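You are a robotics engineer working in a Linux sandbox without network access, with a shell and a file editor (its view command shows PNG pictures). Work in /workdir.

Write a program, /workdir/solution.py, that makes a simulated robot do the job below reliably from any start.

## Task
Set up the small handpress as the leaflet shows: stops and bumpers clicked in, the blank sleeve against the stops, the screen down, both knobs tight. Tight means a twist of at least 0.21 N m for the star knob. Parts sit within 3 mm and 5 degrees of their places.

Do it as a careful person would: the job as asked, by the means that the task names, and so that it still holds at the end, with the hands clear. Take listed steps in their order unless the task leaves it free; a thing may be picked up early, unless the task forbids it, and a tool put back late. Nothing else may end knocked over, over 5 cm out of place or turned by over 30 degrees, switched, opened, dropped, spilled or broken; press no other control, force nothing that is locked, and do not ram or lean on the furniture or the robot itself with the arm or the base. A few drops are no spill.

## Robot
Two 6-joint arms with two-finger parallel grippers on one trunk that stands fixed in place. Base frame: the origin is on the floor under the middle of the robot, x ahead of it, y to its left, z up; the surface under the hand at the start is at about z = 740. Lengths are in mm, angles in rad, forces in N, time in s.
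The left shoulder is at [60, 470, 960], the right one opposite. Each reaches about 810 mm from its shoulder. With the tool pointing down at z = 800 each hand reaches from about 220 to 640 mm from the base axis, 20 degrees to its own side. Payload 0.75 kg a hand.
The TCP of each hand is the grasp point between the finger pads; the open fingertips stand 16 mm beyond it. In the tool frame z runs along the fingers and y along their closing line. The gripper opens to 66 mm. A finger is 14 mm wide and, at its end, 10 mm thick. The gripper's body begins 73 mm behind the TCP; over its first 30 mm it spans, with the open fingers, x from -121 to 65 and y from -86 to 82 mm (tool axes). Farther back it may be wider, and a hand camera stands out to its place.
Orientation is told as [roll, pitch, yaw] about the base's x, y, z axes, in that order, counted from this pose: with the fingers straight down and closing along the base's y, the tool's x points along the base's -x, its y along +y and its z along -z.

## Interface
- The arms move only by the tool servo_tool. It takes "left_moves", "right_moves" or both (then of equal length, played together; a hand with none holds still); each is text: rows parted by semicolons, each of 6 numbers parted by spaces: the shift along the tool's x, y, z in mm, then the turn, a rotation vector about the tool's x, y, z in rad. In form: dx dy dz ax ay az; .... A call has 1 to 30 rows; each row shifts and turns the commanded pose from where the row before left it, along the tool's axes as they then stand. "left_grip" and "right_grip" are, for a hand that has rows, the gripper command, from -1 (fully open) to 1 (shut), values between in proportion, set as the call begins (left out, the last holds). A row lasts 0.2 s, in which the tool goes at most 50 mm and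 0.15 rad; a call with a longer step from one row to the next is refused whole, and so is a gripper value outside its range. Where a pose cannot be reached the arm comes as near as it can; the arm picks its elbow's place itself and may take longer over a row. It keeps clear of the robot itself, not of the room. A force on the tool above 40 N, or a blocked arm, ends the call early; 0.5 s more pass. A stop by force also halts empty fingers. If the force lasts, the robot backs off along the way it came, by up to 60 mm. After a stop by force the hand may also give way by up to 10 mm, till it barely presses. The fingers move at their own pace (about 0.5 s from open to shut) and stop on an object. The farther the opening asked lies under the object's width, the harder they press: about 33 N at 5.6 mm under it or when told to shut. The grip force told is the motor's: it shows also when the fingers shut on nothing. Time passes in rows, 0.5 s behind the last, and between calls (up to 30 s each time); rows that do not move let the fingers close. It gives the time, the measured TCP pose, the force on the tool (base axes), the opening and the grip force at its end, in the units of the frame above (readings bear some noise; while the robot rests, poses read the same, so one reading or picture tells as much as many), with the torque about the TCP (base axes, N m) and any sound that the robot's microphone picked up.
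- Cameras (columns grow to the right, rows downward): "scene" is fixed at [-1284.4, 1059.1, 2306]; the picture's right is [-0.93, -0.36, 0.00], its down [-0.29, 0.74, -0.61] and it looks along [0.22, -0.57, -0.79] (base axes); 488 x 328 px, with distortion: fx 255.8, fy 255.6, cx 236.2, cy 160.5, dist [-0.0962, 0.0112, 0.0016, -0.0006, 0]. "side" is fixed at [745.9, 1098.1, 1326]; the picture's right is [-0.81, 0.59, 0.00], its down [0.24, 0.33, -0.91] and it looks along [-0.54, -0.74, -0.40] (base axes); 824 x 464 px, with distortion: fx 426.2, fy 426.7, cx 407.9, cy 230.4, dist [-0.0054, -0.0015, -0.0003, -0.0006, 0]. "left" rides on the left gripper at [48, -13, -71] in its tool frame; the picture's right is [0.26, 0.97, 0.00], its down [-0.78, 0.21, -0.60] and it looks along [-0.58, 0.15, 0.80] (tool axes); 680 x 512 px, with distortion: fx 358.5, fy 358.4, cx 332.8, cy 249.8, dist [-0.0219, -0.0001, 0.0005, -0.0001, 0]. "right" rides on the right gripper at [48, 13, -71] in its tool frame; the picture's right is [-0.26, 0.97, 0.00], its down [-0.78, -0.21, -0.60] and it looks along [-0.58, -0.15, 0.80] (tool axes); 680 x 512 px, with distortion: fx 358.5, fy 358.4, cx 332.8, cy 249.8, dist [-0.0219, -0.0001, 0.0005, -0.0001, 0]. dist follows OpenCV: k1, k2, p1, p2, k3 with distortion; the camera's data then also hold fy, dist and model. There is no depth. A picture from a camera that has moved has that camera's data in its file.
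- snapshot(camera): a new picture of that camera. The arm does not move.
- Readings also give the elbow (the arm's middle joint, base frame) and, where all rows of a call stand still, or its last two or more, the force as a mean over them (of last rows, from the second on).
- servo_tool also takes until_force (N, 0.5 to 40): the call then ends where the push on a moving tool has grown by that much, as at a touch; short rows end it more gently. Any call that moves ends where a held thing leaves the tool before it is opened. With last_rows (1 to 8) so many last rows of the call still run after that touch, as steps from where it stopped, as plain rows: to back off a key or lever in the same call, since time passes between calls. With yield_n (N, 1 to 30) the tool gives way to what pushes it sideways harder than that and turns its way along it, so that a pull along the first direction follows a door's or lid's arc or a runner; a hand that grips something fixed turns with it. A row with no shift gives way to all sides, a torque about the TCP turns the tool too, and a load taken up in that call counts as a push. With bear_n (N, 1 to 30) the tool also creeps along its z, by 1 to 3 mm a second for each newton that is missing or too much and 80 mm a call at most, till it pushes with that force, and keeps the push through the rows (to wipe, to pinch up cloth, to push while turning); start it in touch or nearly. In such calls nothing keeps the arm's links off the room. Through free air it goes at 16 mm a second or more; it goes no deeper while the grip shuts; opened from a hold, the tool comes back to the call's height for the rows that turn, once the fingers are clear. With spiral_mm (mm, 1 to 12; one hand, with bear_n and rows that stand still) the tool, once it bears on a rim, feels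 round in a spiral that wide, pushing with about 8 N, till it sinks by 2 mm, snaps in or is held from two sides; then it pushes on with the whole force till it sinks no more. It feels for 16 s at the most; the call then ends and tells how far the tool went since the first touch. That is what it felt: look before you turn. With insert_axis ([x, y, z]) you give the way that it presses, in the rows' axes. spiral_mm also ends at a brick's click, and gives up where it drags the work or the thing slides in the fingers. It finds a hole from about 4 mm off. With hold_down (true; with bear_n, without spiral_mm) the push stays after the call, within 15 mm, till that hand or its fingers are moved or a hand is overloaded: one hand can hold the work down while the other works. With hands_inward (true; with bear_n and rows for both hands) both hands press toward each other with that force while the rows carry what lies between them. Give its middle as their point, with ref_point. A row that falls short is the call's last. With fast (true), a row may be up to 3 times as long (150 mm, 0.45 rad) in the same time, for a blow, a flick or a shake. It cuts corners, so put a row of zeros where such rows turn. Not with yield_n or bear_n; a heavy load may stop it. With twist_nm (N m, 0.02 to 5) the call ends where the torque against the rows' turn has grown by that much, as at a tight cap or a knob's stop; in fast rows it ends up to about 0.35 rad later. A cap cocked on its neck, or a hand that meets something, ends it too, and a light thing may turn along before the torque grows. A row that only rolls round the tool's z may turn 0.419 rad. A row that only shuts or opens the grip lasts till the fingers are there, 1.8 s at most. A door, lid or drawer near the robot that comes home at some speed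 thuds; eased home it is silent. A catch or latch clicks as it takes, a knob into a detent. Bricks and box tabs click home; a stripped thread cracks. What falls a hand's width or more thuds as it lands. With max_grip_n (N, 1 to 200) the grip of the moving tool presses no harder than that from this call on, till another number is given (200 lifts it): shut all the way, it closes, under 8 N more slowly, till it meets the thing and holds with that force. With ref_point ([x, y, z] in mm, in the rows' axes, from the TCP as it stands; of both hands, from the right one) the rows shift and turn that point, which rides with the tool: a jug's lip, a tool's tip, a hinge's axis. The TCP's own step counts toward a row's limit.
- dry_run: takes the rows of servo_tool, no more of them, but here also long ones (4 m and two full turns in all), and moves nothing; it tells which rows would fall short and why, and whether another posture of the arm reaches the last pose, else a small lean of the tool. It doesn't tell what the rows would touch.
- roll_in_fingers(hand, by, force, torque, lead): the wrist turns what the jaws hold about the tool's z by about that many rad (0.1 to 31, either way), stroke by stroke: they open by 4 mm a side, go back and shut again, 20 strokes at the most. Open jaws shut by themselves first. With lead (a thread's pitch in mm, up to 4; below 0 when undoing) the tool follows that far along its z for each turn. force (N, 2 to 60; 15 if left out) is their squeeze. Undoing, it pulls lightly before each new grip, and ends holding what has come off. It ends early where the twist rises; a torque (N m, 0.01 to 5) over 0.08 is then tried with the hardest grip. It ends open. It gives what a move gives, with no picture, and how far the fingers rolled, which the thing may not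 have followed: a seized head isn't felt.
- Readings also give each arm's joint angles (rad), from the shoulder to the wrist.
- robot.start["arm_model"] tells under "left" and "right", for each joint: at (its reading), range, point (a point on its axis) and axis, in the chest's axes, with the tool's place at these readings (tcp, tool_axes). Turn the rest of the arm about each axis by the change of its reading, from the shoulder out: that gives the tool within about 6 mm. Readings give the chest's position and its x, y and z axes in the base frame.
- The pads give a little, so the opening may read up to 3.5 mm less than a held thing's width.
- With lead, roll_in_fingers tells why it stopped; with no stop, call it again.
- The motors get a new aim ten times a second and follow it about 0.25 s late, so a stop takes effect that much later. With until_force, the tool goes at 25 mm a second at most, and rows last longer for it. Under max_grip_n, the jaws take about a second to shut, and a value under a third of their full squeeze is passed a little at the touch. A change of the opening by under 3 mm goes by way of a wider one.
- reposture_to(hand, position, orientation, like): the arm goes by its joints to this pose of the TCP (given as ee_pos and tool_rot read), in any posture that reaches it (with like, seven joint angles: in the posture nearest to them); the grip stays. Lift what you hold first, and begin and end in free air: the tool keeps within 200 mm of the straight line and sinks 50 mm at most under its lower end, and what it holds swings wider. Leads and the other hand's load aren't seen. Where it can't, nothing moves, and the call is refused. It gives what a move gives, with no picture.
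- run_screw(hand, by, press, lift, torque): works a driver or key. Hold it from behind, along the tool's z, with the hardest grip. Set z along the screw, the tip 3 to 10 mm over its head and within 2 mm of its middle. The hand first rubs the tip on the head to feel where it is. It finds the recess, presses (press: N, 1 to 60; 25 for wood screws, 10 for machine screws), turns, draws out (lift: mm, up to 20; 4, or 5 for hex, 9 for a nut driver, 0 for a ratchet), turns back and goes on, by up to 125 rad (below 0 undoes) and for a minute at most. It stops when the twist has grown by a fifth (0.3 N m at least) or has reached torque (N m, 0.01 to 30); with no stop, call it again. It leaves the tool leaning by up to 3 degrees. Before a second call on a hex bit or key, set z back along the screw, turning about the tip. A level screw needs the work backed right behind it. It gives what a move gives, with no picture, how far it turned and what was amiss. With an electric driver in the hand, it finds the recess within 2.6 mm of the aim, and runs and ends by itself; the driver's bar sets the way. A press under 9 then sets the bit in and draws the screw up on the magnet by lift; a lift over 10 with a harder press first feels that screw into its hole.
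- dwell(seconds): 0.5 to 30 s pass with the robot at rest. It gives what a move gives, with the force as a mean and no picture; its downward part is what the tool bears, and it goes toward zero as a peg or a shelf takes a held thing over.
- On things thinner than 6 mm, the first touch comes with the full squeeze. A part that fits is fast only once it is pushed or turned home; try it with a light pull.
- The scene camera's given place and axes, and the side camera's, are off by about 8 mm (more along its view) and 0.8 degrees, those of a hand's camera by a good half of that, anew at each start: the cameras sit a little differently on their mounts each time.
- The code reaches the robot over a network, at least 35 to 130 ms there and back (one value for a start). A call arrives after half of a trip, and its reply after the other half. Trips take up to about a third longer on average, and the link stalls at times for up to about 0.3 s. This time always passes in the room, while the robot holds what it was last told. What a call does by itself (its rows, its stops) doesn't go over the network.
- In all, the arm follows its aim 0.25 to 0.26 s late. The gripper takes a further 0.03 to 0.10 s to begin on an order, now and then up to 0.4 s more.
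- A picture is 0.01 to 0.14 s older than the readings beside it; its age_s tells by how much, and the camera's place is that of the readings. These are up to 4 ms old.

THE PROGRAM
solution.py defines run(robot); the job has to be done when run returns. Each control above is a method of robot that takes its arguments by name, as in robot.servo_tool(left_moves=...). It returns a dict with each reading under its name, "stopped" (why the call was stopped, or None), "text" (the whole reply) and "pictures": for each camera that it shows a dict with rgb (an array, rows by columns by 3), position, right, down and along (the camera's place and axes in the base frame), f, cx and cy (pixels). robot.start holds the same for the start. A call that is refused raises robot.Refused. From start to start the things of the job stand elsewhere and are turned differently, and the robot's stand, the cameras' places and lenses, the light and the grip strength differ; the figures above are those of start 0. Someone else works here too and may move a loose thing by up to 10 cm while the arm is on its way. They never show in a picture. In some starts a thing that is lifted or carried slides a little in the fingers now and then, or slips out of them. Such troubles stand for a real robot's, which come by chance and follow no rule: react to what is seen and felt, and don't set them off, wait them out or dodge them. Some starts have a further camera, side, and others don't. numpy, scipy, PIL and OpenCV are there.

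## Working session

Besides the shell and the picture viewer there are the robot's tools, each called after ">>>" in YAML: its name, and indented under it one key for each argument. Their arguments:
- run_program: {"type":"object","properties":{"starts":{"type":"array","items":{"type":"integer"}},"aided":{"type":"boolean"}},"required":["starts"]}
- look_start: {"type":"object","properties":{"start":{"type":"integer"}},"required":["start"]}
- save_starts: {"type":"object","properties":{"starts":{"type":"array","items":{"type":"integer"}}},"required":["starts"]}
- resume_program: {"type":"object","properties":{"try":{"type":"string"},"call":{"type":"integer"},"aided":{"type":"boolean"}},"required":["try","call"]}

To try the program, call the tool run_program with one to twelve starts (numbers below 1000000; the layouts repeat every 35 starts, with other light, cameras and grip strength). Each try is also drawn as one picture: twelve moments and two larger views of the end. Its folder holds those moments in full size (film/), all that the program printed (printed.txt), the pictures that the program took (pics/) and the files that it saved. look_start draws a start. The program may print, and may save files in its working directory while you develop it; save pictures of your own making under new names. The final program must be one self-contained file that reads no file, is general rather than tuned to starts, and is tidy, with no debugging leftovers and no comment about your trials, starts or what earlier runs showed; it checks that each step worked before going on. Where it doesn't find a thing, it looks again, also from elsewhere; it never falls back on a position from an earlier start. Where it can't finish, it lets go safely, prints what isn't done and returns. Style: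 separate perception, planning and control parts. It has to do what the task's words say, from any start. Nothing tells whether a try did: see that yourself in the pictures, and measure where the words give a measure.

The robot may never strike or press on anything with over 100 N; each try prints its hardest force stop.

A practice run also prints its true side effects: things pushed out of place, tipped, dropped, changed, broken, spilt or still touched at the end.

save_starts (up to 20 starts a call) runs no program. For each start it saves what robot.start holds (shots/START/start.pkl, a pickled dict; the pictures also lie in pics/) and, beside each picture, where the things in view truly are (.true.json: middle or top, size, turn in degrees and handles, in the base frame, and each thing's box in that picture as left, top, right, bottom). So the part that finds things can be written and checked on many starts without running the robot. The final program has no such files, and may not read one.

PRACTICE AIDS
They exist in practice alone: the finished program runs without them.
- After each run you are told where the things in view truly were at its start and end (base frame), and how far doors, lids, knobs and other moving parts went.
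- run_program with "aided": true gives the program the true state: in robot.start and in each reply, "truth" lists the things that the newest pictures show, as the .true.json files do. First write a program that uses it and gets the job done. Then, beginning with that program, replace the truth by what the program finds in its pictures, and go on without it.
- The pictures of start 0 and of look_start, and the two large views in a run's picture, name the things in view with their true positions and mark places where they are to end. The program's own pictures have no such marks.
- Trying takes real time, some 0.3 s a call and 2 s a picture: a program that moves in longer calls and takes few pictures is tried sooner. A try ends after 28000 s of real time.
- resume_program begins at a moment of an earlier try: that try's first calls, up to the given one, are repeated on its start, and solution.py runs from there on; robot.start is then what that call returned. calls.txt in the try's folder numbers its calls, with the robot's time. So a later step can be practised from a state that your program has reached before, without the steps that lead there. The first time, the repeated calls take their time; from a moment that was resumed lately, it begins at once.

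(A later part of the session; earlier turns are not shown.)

```bash
cd /workdir; wc -l src/*.py; cat build.sh; cat v/a.txt | tail -40
```

```text
    28 src/00_head.py
   163 src/10_geometry.py
   108 src/20_shapes.py
    22 src/21_hand.py
   171 src/22_parts.py
   177 src/30_view.py
   174 src/31_calib.py
   150 src/33_find.py
   154 src/35_scene.py
   413 src/40_planning.py
   222 src/50_control.py
   191 src/52_moves.py
   100 src/53_scout.py
   144 src/54_hands.py
   239 src/56_fitting.py
   101 src/60_job.py
  2557 total
#!/bin/bash
cd /workdir
if [ -z "$1" ]; then cat src/*.py > solution.py; else cat src/*.py exp/harness.py exp/lab.py > solution.py; echo "CK=$(python3 -c "import sys;print(repr(sys.argv[1:]))" "${@:2}")" >> solution.py; cat $1 >> solution.py; fi
python3 -m py_compile solution.py && rm -rf __pycache__
046_7 [] | bed 86 15 scr 89 pla 80 sle 81 43 squ 63 18 tra 70 44 boa 81 24 kno 82 79 25 jaw 70 64 41 sto 69 69 69 30 bum 84 81 29 75s
046_0 [] | bed 84 14 scr 83 pla 73 39 sle 82 27 squ 63 20 tra 69 42 boa 78 35 kno 82 79 26 jaw 82 69 45 sto 71 71 66 17 bum 86 73 23 74s
046_1 [] | bed 83 17 scr 90 pla 77 sle 85 35 squ 64 28 tra 71 boa 84 28 kno 83 81 29 jaw 72 64 48 sto 82 79 66 27 bum 78 78 30 72s
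```

```bash
cd /workdir; cat src/00_head.py src/10_geometry.py src/20_shapes.py src/21_hand.py
```

```text
"""Set up the sleeve handpress in the order of its leaflet.

Parts of this file: geometry and kinematics, models of the things, perception,
planning, control, and the steps of the job. Lengths are in mm, angles in rad,
and poses are 4 x 4 matrices in the base frame unless a name says otherwise.
"""
import copy
import functools
import itertools

import cv2
import numpy as np
from scipy import sparse
from scipy.sparse.linalg import spsolve
from scipy.spatial import ConvexHull, cKDTree
from scipy.spatial.transform import Rotation

cv2.setNumThreads(1)

HANDS = ("left", "right")
DEG = np.pi / 180
X, Y, Z = np.eye(3)


class Failure(Exception):
    """A step did not work out."""


# ----------------------------------------------------------------------------
# Geometry
# ----------------------------------------------------------------------------

def unit(v):
    v = np.asarray(v, float)
    return v / np.maximum(np.linalg.norm(v, axis=-1, keepdims=True), 1e-12)


def wrap(angle):
    return (angle + np.pi) % (2 * np.pi) - np.pi


def rot(vector):
    return cv2.Rodrigues(np.asarray(vector, float))[0]


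def rotvec(R):
    return Rotation.from_matrix(R[:3, :3]).as_rotvec()


def pose(p=(0, 0, 0), R=None):
    T = np.eye(4)
    T[:3, 3] = p
    if R is not None:
        T[:3, :3] = R
    return T


def level(x, y, z, yaw=0.0):
    return pose((x, y, z), rot(Z * yaw))


def inverse(T):
    return pose(-T[:3, :3].T @ T[:3, 3], T[:3, :3].T)


def carry(T, points):
    return np.asarray(points, float) @ T[:3, :3].T + T[:3, 3]


def shifted(T, shift):
    return pose(T[:3, 3] + shift, T[:3, :3])


def turned(T, vector, point):
    """T turned by a rotation vector about a point."""
    R = rot(vector)
    return pose(point + R @ (T[:3, 3] - point), R @ T[:3, :3])


def nudged(T, twist):
    """T shifted by twist[:3] and turned about its own origin by twist[3:]."""
    return pose(T[:3, 3] + twist[:3], rot(twist[3:]) @ T[:3, :3])


def twist_between(A, B):
    return np.r_[B[:3, 3] - A[:3, 3], rotvec(B[:3, :3] @ A[:3, :3].T)]


def yaw_of(T):
    return np.arctan2(T[1, 0] - T[0, 1], T[0, 0] + T[1, 1])


def tilt_of(T):
    return np.arccos(np.clip(T[2, 2], -1, 1))


def gap(A, B):
    return np.linalg.norm(A[:3, 3] - B[:3, 3])


class Convex:
    """A convex solid: the points with normals @ point <= limits."""

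    def __init__(self, corners):
        hull = ConvexHull(corners)
        planes = np.unique(np.round(hull.equations, 5), axis=0)
        self.normals, self.limits = planes[:, :3], -planes[:, 3]
        self.corners = hull.points[hull.vertices]

    def distance(self, points):
        """Height of points over the nearest face; below zero inside."""
        return (points @ self.normals.T - self.limits).max(-1)

    def hides(self, points, eye, grow=-0.2):
        """Which points does the solid cover, seen from the eye?"""
        start = self.normals @ eye - self.limits - grow
        slope = (points - eye) @ self.normals.T
        cross = -start / np.where(np.abs(slope) < 1e-9, 1e-9, slope)
        enter = np.where(slope <= -1e-9, cross, 0).max(1)
        leave = np.where(slope > -1e-9, cross, 1).min(1)
        return enter < leave


# ----------------------------------------------------------------------------
# Kinematics
# ----------------------------------------------------------------------------

class Chain:
    """A six-joint arm whose last three axes meet in the wrist."""

    JOINTS = [0, 1, 3, 4, 5, 6]

    def __init__(self, model, chest):
        T = np.eye(4)
        axes, points = [], []
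        for j in self.JOINTS:
            axis, point = np.array(model["axis"][j]), np.array(model["point"][j])
            axes.append(T[:3, :3] @ axis)
            points.append(carry(T, point))
            T = T @ turned(np.eye(4), -unit(axis) * model["at"][j], point)
        self.sign = np.sign(axes[0][2])
        self.shoulder = points[1] + chest
        self.upper = (points[2] - points[1]) * [1, 0, 1]
        self.forearm = np.linalg.norm(points[4] - points[2])
        self.hand = np.linalg.norm(carry(T, model["tcp"]) - points[4])
        self.low, self.high = np.array(model["range"])[self.JOINTS].T

    def joints(self, q):
        """Axes and points of the joints, and the tool's pose."""
        R, point, axes, points = np.eye(3), self.shoulder, [], []
        links = (0 * Z, self.upper, self.forearm * Z, 0 * Z, 0 * Z, self.hand * Z)
        for angle, axis, link in zip(q, (self.sign * Z, Y, Y, self.sign * Z, Y, self.sign * Z), links):
            axes.append(R @ axis)
            points.append(point)
            R = R @ rot(axis * angle)
            point = point + R @ link
        return np.array(axes), np.array(points), pose(point, R)

    def forward(self, q):
        return self.joints(q)[2]

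    def jacobian(self, q, point):
        """Shift of a point that rides with the tool, and its turn, per joint."""
        axes, points, _ = self.joints(q)
        return np.c_[np.cross(axes, point - points), axes].T

    def solve(self, T):
        """Joint angles with the elbow up and the wrist bent down, for one pose or many; NaN out of reach."""
        x, y, z = np.moveaxis(T[..., :3, 3] - self.hand * T[..., :3, 2] - self.shoulder, -1, 0)
        upper, kink = np.linalg.norm(self.upper), np.arctan2(self.upper[0], self.upper[2])
        cosine = (x * x + y * y + z * z - upper ** 2 - self.forearm ** 2) / (2 * upper * self.forearm)
        bend, waist = np.arccos(np.where(np.abs(cosine) <= 1, cosine, np.nan)), np.arctan2(y, x)
        lift = (np.arctan2(np.hypot(x, y), z) - kink
                - np.arctan2(self.forearm * np.sin(bend), upper + self.forearm * cosine))
        side = np.stack([-np.sin(waist), np.cos(waist), 0 * waist], -1)
        slope = (lift + bend + kink)[..., None]
        along = np.cross(side, Z) * np.sin(slope) + Z * np.cos(slope)
        M = np.stack([np.cross(side, along), side, along], -2) @ T[..., :3, :3]
        return np.stack([self.sign * waist, lift, bend + kink, self.sign * np.arctan2(M[..., 1, 2], M[..., 0, 2]),
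                         np.arccos(np.clip(M[..., 2, 2], -1, 1)),
                         self.sign * np.arctan2(M[..., 2, 1], -M[..., 2, 0])], -1)


DOWN = np.diag([-1.0, 1.0, -1.0])


def tool_axes(heading, tilt=0.0, roll=0.0):
    """Fingers down, then tilted toward the heading, then rolled about themselves."""
    return rot(Z * heading) @ rot(-Y * tilt) @ DOWN @ rot(Z * roll)


# ----------------------------------------------------------------------------
# Models of the things
# ----------------------------------------------------------------------------

def rectangle(x0, x1, y0, y1):
    return np.array([[x0, y0], [x1, y0], [x1, y1], [x0, y1]], float)


def circle(radius, centre=(0, 0), count=20):
    angles = np.arange(count) * 2 * np.pi / count
    return np.c_[np.cos(angles), np.sin(angles)] * np.reshape(radius, (-1, 1)) + centre


def raised(outline, z):
    return np.c_[outline, np.full(len(outline), float(z))]


class Shape:
    """Convex solids, and points on the edges that a camera can see on them."""

    def __init__(self, step):
        self.step = step
        self.solids = []
        self.edges = np.zeros((0, 4, 3))    # point, tangent, normals of the two faces
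        self.sharp = np.zeros(0, bool)      # the others show only as a silhouette

    def edge(self, a, b, first, second, sharp=True, count=None):
        count = count or max(1, int(round(np.linalg.norm(b - a) / self.step)))
        rows = [[a + (b - a) * (i + 0.5) / count, unit(b - a), first, second] for i in range(count)]
        self.edges = np.concatenate([self.edges, rows])
        self.sharp = np.r_[self.sharp, [sharp] * count]
        return self

    def mark(self, outline, z, facing=Z):
        """An outline that lies in a face, such as the rim of a hole."""
        points = raised(outline, z)
        for a, b in zip(points, np.roll(points, -1, 0)):
            self.edge(a, b, facing, facing)
        return self

    def solid(self, outline, z0, z1):
        self.solids.append(Convex(np.r_[raised(outline, z0), raised(outline, z1)]))
        return self

    def prism(self, outline, z0, z1, foot=True, core=None):
        """An upright prism; core is the convex part of an outline that is not convex."""
        low, high = raised(outline, z0), raised(outline, z1)
        sides = unit(np.cross(np.roll(low, -1, 0) - low, Z))
        for i, side in enumerate(sides):
            j = (i + 1) % len(sides)
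            self.edge(high[i], high[j], Z, side)
            if foot:
                self.edge(low[i], low[j], -Z, side)
            self.edge(low[j], high[j], side, sides[j], sharp=side @ sides[j] < 0.5)
        return self.solid(outline if core is None else core, z0, z1)

    def lathe(self, profile, sharp, count=20, stretch=(0, 0)):
        """A convex turned part, given by radii and heights from below; sharp lists the rings that stand out.

        Its quarters may be pulled apart by twice the stretch, to make a rounded block.
        """
        spokes = circle(1, count=count) @ rot(Z * np.pi / count)[:2, :2]
        rings = [raised(radius * spokes + np.sign(spokes) * stretch, z) for radius, z in profile]
        faces = [unit(np.cross(np.roll(low, -1, 0) - low, high - low)) for low, high in zip(rings, rings[1:])]
        faces = [np.tile(-Z, (count, 1)), *faces, np.tile(Z, (count, 1))]
        for k, ring in enumerate(rings):
            for i in range(count):
                j = (i + 1) % count
                self.edge(ring[i], ring[j], faces[k][i], faces[k + 1][i], sharp=k in sharp)
                if k and profile[k][1] - profile[k - 1][1] > 2:
                    self.edge(rings[k - 1][j], ring[j], faces[k][i], faces[k][j], sharp=False)
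        self.solids.append(Convex(np.concatenate(rings)))
        return self

    def corners(self):
        return np.concatenate([solid.corners for solid in self.solids])

    def distance(self, points):
        return np.min([solid.distance(points) for solid in self.solids], 0)

    def boxes(self):
        return np.array([(solid.corners.min(0), solid.corners.max(0)) for solid in self.solids])

    def in_the_way(self, points, eye):
        """The solids that may cover some of the points, seen from an eye."""
        low, high = points.min(0), points.max(0)
        sight = eye - (low + high) / 2 + 1e-6
        ends = (self.boxes - (low + high) / 2 + np.array([low - high, high - low]) / 2) / sight
        enter, leave = ends.min(1).max(1), ends.max(1).min(1)
        return itertools.compress(self.solids, np.maximum(enter, 0) < np.minimum(leave, 1))

    def facing(self, eye):
        """Which edge points are turned toward an eye, given in the shape's frame."""
        sight = unit(eye - self.edges[:, 0])
        first, second = (self.edges[:, 2] * sight).sum(1), (self.edges[:, 3] * sight).sum(1)
        return np.where(self.sharp, np.maximum(first, second) > 0.12, first * second < 0)

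    def from_above(self, T, most=75):
        """Points and tangents of the edges that show from above at a pose."""
        eye, tangents = carry(inverse(T), T[:3, 3] + 5000 * Z), self.edges[:, 1] @ T[:3, :3].T
        shown = self.facing(eye) & (np.abs(tangents[:, 2]) < 0.7)
        for solid in self.solids:
            shown &= ~solid.hides(self.edges[:, 0], eye)
        index = np.flatnonzero(shown)[::shown.sum() // most + 1]
        return carry(T, self.edges[index, 0]), tangents[index]


# A finger, with y counted outward from its pad.
FINGER = [
    Convex([[-2.4, 0, 16.6], [7.7, 0, 17.6], [-2.4, 2, 16.6], [7.7, 2, 17.6], [-14, 2.5, -15], [17, 1.5, -15],
            [-11, 14, -15], [14, 16, -15]]),
    Convex([[-14, 2.5, -15], [17, 1.5, -15], [-11, 14, -15], [14, 16, -15], [-30, 6, -60], [30, 1, -50],
            [-26, 34, -60], [26, 32, -45], [26, 1, -39]]),
    Convex([[26, 1, -39], [26, 42, -39], [28, 1, -50], [28, 56, -50], [34, 4, -62], [34, 56, -62], [34, 4, -75],
            [34, 56, -75], [-30, 6, -60], [-30, 6, -75], [-26, 56, -60], [-26, 56, -75], [14, 42, -39]]),
]
# The body of the right hand; that of the left one is its mirror image.
BODY = [Convex(list(itertools.product(*spans))) for spans in (
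    ((-36, 36), (-86, 86), (-103, -73)),        # the rail of the fingers
    ((-121, -36), (-25, 25), (-115, -73)),      # the bracket
    ((36, 65), (-2, 28), (-105, -68)),          # the camera
    ((-42, 42), (-40, 40), (-225, -103)))]      # the wrist
# Corners of the line that a finger's silhouette follows in its own camera.
FINGER_LINE = np.array([[-20.13, 4.94, -33.4], [-2.27, -0.02, 16.62], [7.69, 0.36, 18.1], [12.19, 11.91, -5.9]])
FINGERTIP = np.array([2.7, 0.0, 16.5])
FULL_OPENING = 66.0
TRUNK = 168.0   # the robot keeps its hands about this far ahead of its middle
```

```bash
cd /workdir; cat src/22_parts.py src/30_view.py
```

```text
TABLE, BED_HEIGHT = 740.0, 30.0
WORKSPACE = np.array([[220.0, -660.0], [780.0, 660.0]])

# Places on the bed, whose frame lies in the middle of its top with x toward the hinge.
RECESS = (-10.0, 25.0)
STOP_HOLES = [(75.0, 58.5), (-95.0, 58.5), (-146.6, 25.0)]
BUMPER_HOLES = [(-154.0, 89.0), (-154.0, -39.0)]
STUDS = [(139.0, 73.0), (139.0, -23.0)]
SLOT = (-60.0, -90.0)
NOTCH = (-10.0, -10.5)
SCREEN_SEAT = level(-5, 25, 6)
HINGE_TOP, STUD_TOP, STEM = 6.0, 41.0, 8.0


def bed_shape():
    shape = Shape(8).prism(rectangle(-180, 180, -120, 120), -30, 0, foot=False)
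    shape.solids.clear()
    shape.solid(rectangle(-180, 180, -120, 120), -30, -9)
    for block in ((-180, -136.5, -120, 120), (116.5, 180, -120, 120), (-137, -30, 50.5, 120), (10, 117, 50.5, 120),
                  (-137, -30, -120, -0.5), (10, 117, -120, -0.5), (-31, 11, 71, 120), (-31, 11, -120, -21)):
        shape.solid(rectangle(*block), -10, 0)
    half = np.array([[-126.5, 25.5], [-20, 25.5], [-20, 46], [20, 46], [20, 25.5], [126.5, 25.5]])
    shape.mark(np.r_[half, -half] + RECESS, 0)
    for hole in STOP_HOLES:
        shape.mark(circle(4, hole, 12), 0).mark(circle(7, hole, 12), 0)
    for hole in BUMPER_HOLES:
        shape.mark(circle(5, hole, 12), 0)
    shape.prism(rectangle(-118, -2, -104, -76), 0, 12).mark(rectangle(-108, -12, -94, -86), 12)
    shape.mark(rectangle(122, 163, -50, 100), HINGE_TOP).solid(rectangle(122, 163, -50, 100), 0, HINGE_TOP)
    shape.solid(rectangle(163, 178, -50, 100), 0, 13)
    shape.step = 4
    for stud in STUDS:
        shape.prism(circle(3, stud, 12), HINGE_TOP, STUD_TOP, foot=False)
    return shape


def tray_shape():
    shape = Shape(8).prism(rectangle(-170, 170, -128, 128), -8, 0, foot=False)
    shape.prism(rectangle(-150, 90, 96, 112), 0, 12.5).prism(rectangle(18, 38, -50, 70), 0, 10)
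    shape.prism(rectangle(111, 139, -46, 74), 0, 19)
    for x in (-85, 85):
        shape.prism(rectangle(x - 6, x + 6, -128, -66), 0, 10)
    return shape


def board_shape():
    shape = Shape(8).prism(rectangle(-170, 170, -130, 130), -8, 0, foot=False)
    for x in (-100, 100):
        shape.prism(rectangle(x - 6, x + 6, -120, 120), 0, 10)
    return shape


def screen_shape():
    shape = Shape(8).prism(rectangle(-160, 160, -80, 80), 0, 20).mark(rectangle(-138, 128, -58, 58), 20)
    shape.solids.clear()
    for bar in ((-160, -138, -80, 80), (128, 160, -80, 80), (-139, 129, 58, 80), (-139, 129, -80, -58)):
        shape.solid(rectangle(*bar), 0, 20)
    shape.solid(rectangle(-139, 129, -59, 59), 0, 1)
    return shape.mark(circle(3.8, (144, 48), 10), 20).mark(circle(3.8, (144, -48), 10), 20)


def peg_shape(head, height, stem):
    shape = Shape(3).lathe([(head, 0), (head, height - 0.8), (head - 0.7, height)], (0, 2))
    return shape.lathe([(stem - 0.8, -STEM), (stem, 0.8 - STEM), (stem, 0)], (0, 2), 12)


def knob_shape():
    star = circle(14.6 + 1.74 * np.cos(np.arange(36) * np.pi / 3), count=36)
    return Shape(3).prism(star, 11, 23, core=circle(14.6, count=12)).prism(circle(7.5, count=12), 0, 11)


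def jaw_shape():
    shape = Shape(3).prism(rectangle(-15, 21.3, -21, 21), 0, 8).prism(rectangle(17.6, 21.3, -21, 21), -8, 0)
    return shape.mark(circle(3.4, count=12), 8)


def squeegee_shape():
    handle = [(3.6, 18), (3.6, 70), (3.1, 71.8), (1.8, 73.1), (0.3, 73.6)]
    return Shape(5).lathe(handle, (0,), 12, (42.1, 5.5)).prism(rectangle(-47, 47, -3, 3), 0, 18)


class Kind:
    """A sort of thing, with its shape.

    Fold is how many turns about its z leave it the same (0: any), drop how far over its seat it may be let go,
    and squeeze the hardest grip that it gets. Rests are the tilts, in degrees, at which it can lie. Colour tells
    by lightness, redness and yellowness whether a spot may belong to it, and sure is the merit that a find needs.
    """

    def __init__(self, name, shape, fold=1, drop=0.0, squeeze=200, rests=(0,), colour=None, sure=0.52):
        self.name, self.shape, self.fold, self.drop, self.squeeze = name, shape, fold, drop, squeeze
        self.rests, self.colour, self.sure = np.array(rests) * DEG, colour, sure

    def twins(self, T, count=24):
        """The poses that cannot be told from T."""
        count = self.fold or count
        if not self.fold and abs(T[2, 2]) < 0.98:
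            T = T @ level(0, 0, 0, np.arctan2(T[2, 1], T[2, 0]))
        return [T @ level(0, 0, 0, 2 * np.pi * k / count) for k in range(count)]

    def alike(self, A, B):
        """Are two poses turned in about the same way?"""
        M = A[:3, :3].T @ B[:3, :3]
        if not self.fold:
            return M[2, 2] > 0.88
        return M[2, 2] + (abs if self.fold == 2 else float)(M[0, 0] + M[1, 1]) > 2.75


def is_red(light, red, yellow):
    return red > 0.35


def is_green(light, red, yellow):
    return red < -0.22


def is_black(light, red, yellow):
    return (light < -0.15) & (red < 0.03) & (yellow < -0.02)


def is_white(light, red, yellow):
    return (light > 0.1) & (red < 0.03) & (yellow < -0.02)


BED = Kind("bed", bed_shape(), sure=0.45)
TRAY = Kind("tray", tray_shape(), sure=0.45)
BOARD = Kind("board", board_shape(), fold=2, sure=0.45)
PLATEN = Kind("platen", Shape(8).prism(rectangle(-126, 126, -25, 25), 0, 9), fold=2, drop=1, colour=is_green)
STOP = Kind("stop", peg_shape(11, 5, 3.9), fold=0, drop=4, rests=(0, 48, 180), colour=is_red)
BUMPER = Kind("bumper", peg_shape(10, 6, 4.8), fold=0, drop=4, rests=(0, 57, 180), colour=is_black)
SLEEVE = Kind("sleeve", Shape(8).prism(rectangle(-125, 125, -22, 22), 0, 3, foot=False), fold=2, drop=5, squeeze=12,
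              colour=is_white)
SCREEN = Kind("screen", screen_shape())
JAW = Kind("jaw", jaw_shape(), drop=3, rests=(0, -14, -28, 180))
KNOB = Kind("knob", knob_shape(), fold=0, rests=(0, 54, 180), colour=is_black)
SQUEEGEE = Kind("squeegee", squeegee_shape(), fold=2, sure=0.38)
JAW_ON_STUD = jaw_shape().prism(circle(3, count=16), 8, 15, foot=False)

# What lies about at first, in the order in which it is sought: how many, and how high over the table.
LOW, ANY_HEIGHT = range(0, 19, 3), range(0, 73, 3)
STOCK = [(SCREEN, 1, [18]), (PLATEN, 1, [18]), (SLEEVE, 1, [18]), (SQUEEGEE, 1, [11]), (TRAY, 1, [0]), (BOARD, 1, [0]),
         (KNOB, 2, LOW), (JAW, 2, LOW), (STOP, 3, LOW), (BUMPER, 2, LOW)]

# The leaflet's steps in their order: each part, and its seat in the bed's frame.
LEAFLET = [(PLATEN, level(*RECESS, -9)),
           *[(STOP, level(*hole, 0)) for hole in STOP_HOLES],
           *[(BUMPER, level(*hole, 0)) for hole in BUMPER_HOLES],
           (SLEEVE, level(-10.6, 25.5, 0)),
           (SCREEN, SCREEN_SEAT),
           *[(JAW, level(*stud, 26)) for stud in STUDS],
           *[(KNOB, level(*stud, 34)) for stud in STUDS],
           (SQUEEGEE, level(*SLOT, -6))]


class Thing:
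    """One thing on the table or in a hand."""

    def __init__(self, kind, T):
        self.kind, self.pose = kind, T
        self.seat = None    # its pose in the bed's frame, once it is fitted
        self.doubted = False    # has it been sought anew since a hand last came to it?

    @property
    def shape(self):
        return self.kind.shape

    @property
    def place(self):
        return self.pose[:3, 3]


# ----------------------------------------------------------------------------
# Perception: pictures and edges
# ----------------------------------------------------------------------------

BORDER = np.array(list(itertools.product((0, 340, 680), (0, 256, 512))), float)     # pixels round a hand's picture


def sample(image, pixels):
    """Interpolated values of an image at an array of pixel positions."""
    flat = pixels.reshape(-1, pixels.shape[-2], 2).astype(np.float32)
    values = cv2.remap(image, flat, None, cv2.INTER_LINEAR, borderMode=cv2.BORDER_REPLICATE)
    return values.reshape(pixels.shape[:-1] + image.shape[2:]).astype(np.float32)


def colour_step(difference, mean):
    """Size of a change of colour, relative to the brightness at which it happens."""
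    grey = difference.mean(-1)
    tint = difference - grey[..., None]
    return np.sqrt(grey ** 2 + (tint ** 2).sum(-1)) / (mean.mean(-1) + 25)


class View:
    """A picture of a hand camera, with the pose from which it was taken."""

    def __init__(self, eye, picture, q, opening):
        self.eye, self.q, self.opening = eye, q, opening
        self.rgb = np.ascontiguousarray(picture["rgb"][:, :, :3])
        self.K = np.array([[picture["f"], 0, picture["cx"] - 0.5],
                           [0, picture.get("fy", picture["f"]), picture["cy"] - 0.5], [0, 0, 1]])
        self.dist = np.asarray(picture.get("dist", np.zeros(5)), float)
        self.pose = eye.tool(q) @ eye.mount
        self.mask = None

    @property
    def origin(self):
        return self.pose[:3, 3]

    @property
    def tool(self):
        return self.pose @ inverse(self.eye.mount)

    def pixels(self, local):
        """Pixels of points given in the camera's frame."""
        depth = np.maximum(local[..., 2], 1.0)
        x, y = local[..., 0] / depth, local[..., 1] / depth
        k1, k2, p1, p2, _ = self.dist
        r2 = np.minimum(x * x + y * y, 3.0)
        radial = 1 + r2 * (k1 + k2 * r2)
        u = x * radial + 2 * p1 * x * y + p2 * (r2 + 2 * x * x)
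        v = y * radial + p1 * (r2 + 2 * y * y) + 2 * p2 * x * y
        return np.stack([self.K[0, 0] * u + self.K[0, 2], self.K[1, 1] * v + self.K[1, 2]], -1)

    def project(self, points):
        return self.pixels((points - self.origin) @ self.pose[:3, :3])

    def slopes(self, points):
        """Change of each point's pixel with its place (n x 2 x 3)."""
        ahead, behind = self.project(points + 0.05 * np.array([np.eye(3), -np.eye(3)])[:, :, None])
        return np.moveaxis(ahead - behind, 0, -1) * 10

    def rays(self, pixels):
        flat = cv2.undistortPoints(np.asarray(pixels, float).reshape(-1, 1, 2), self.K, self.dist)[:, 0]
        return unit(np.c_[flat, np.ones(len(flat))] @ self.pose[:3, :3].T)

    def on_plane(self, pixels, z):
        rays = self.rays(pixels)
        return self.origin + rays * ((z - self.origin[2]) / np.minimum(rays[:, 2:], -1e-3))

    def free(self):
        """The pixels that the fingers leave free."""
        if self.mask is None:
            self.mask = np.full(self.rgb.shape[:2], 255, np.uint8)
            to_camera = inverse(self.eye.mount)
            for side, solid in itertools.product((1, -1), FINGER):
                corners = carry(to_camera, (solid.corners + Y * self.opening / 2) * [1, side, 1])
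                cuts = [a + (b - a) * (a[2] - 8) / (a[2] - b[2])
                        for a in corners[corners[:, 2] > 8] for b in corners[corners[:, 2] <= 8]]
                hull = cv2.convexHull(self.pixels(np.array([*corners[corners[:, 2] > 8], *cuts])).astype(np.int32))
                cv2.fillConvexPoly(self.mask, hull, 0)
            self.mask = cv2.erode(self.mask, np.ones((5, 5), np.uint8), borderValue=0,
                                  borderType=cv2.BORDER_CONSTANT)
        return self.mask

    def shows(self, points):
        pixels = np.round(self.project(points)).astype(int)
        height, width = self.rgb.shape[:2]
        u, v = np.clip(pixels[..., 0], 0, width - 1), np.clip(pixels[..., 1], 0, height - 1)
        return (self.free()[v, u] > 0) & ((points - self.origin) @ self.pose[:3, 2] > 20)


class Edges:
    """The edge points of a posed shape that one view shows."""

    def __init__(self, view, shape, T, others=()):
        eye = carry(inverse(T), view.origin)
        points = carry(T, shape.edges[:, 0])
        index = np.flatnonzero(shape.facing(eye) & view.shows(points))
        for other, S in [(shape, T), *others] if len(index) else []:
            back = inverse(S)
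            local, eye = carry(back, points), carry(back, view.origin)
            for solid in other.in_the_way(local, eye):
                index = index[~solid.hides(local[index], eye, -0.2 if other is shape else 0.0)]
        self.view, self.index, self.points = view, index, points[index]
        self.pixels = view.project(self.points)
        slopes = view.slopes(self.points)
        self.along = unit(np.einsum("nij,nj->ni", slopes, shape.edges[index, 1] @ T[:3, :3].T))
        self.across = self.along[:, ::-1] * [1, -1]
        self.slopes = np.einsum("ni,nij->nj", self.across, slopes)

    def contrast(self, reach):
        """Offsets across the edges, and how strong an edge the picture has at each."""
        offsets = np.arange(-reach - 2, reach + 3.0)
        line = self.pixels[:, None] + self.across[:, None] * offsets[:, None]
        left, middle, right = (sample(self.view.rgb, line + k * self.along[:, None]) for k in (-1.5, 0, 1.5))
        mean = (left + middle + right) / 3
        across = colour_step(mean[:, 2:] - mean[:, :-2], mean[:, 1:-1])
        along = colour_step(right - left, mean)[:, 1:-1] / 1.5
        return offsets[1:-1], np.maximum(across - 0.7 * along, 0)

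    def search(self, reach):
        """Per point: how many pixels away the likeliest edge lies, and its weight."""
        if not len(self.index):
            return np.zeros(0), np.zeros(0)
        offsets, strength = self.contrast(reach)
        before, at, after = strength[:, :-2], strength[:, 1:-1], strength[:, 2:]
        merit = np.sqrt(at) * (at >= before) * (at >= after) * np.exp(-0.7 * (offsets[1:-1] / reach) ** 2)
        n, k = np.arange(len(merit)), merit.argmax(1)
        a, b, c = before[n, k], at[n, k], after[n, k]
        found = offsets[k + 1] + np.clip(0.5 * (a - c) / np.minimum(a - 2 * b + c, -1e-6), -0.5, 0.5)
        return found, np.clip((b - 0.02) / 0.08, 0, 1) * (merit[n, k] > 0)

    def support(self):
        """Per point, from 0 to 1: does the picture have an edge right there?"""
        found, weight = self.search(2)
        return weight * np.exp(-0.5 * (found / 0.9) ** 2)

    def rows(self, about):
        """Change of each offset with a twist of the shape about a point."""
        return np.c_[self.slopes, np.cross(self.points - about, self.slopes)]


def robust_solve(rows, found, weight, scale, stiffness, pull):
    """The step x that best meets rows @ x = found and stays near pull, with few false edges heeded."""
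    step = np.zeros(rows.shape[1])
    for width in (3 * scale, 1.5 * scale, scale, scale):
        w = weight / (1 + ((rows @ step - found) / width) ** 2) ** 2 / max(1.0, scale) ** 2
        step = np.linalg.solve(rows.T @ (rows * w[:, None]) + stiffness, rows.T @ (w * found) + stiffness @ pull)
    return step


def fit_shape(shape, T, views, slack, others=(), reaches=(6, 4, 2, 2), pinned=(0, 0, 0)):
    """Move a shape onto its edges; slack is how far it may shift and turn per axis, but not along pinned."""
    start, stiffness = T, np.diag(1 / np.asarray(slack, float) ** 2)
    stiffness[:3, :3] += 50 * np.outer(pinned, pinned)
    for reach in reaches:
        seen = [Edges(view, shape, T, others) for view in views]
        found, weight = np.concatenate([edges.search(reach) for edges in seen], 1)
        rows = np.concatenate([edges.rows(T[:3, 3]) for edges in seen])
        T = nudged(T, robust_solve(rows, found, weight, 0.4 * reach, stiffness, twist_between(T, start)))
    return T


def agreement(shape, T, views, others=()):
    """The share of a shape's edges that the views confirm, and how many points tell so."""
    support = np.concatenate([Edges(view, shape, T, others).support() for view in views])
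    return support.sum() / (len(support) + 8), len(support)


def confirmation(shape, T, views, others=()):
    """Like the agreement, but low also where only the edges that run one way are confirmed."""
    seen = [Edges(view, shape, T, others) for view in views]
    support = np.concatenate([edges.support() for edges in seen])
    tangents = np.concatenate([shape.edges[edges.index, 1] for edges in seen])
    shares = [(support[along].sum() + 2) / (along.sum() + 4) for along in np.abs(tangents[:, :2].T) > 0.7]
    return min(support.sum() / (len(support) + 8), 1.5 * min(shares))
```

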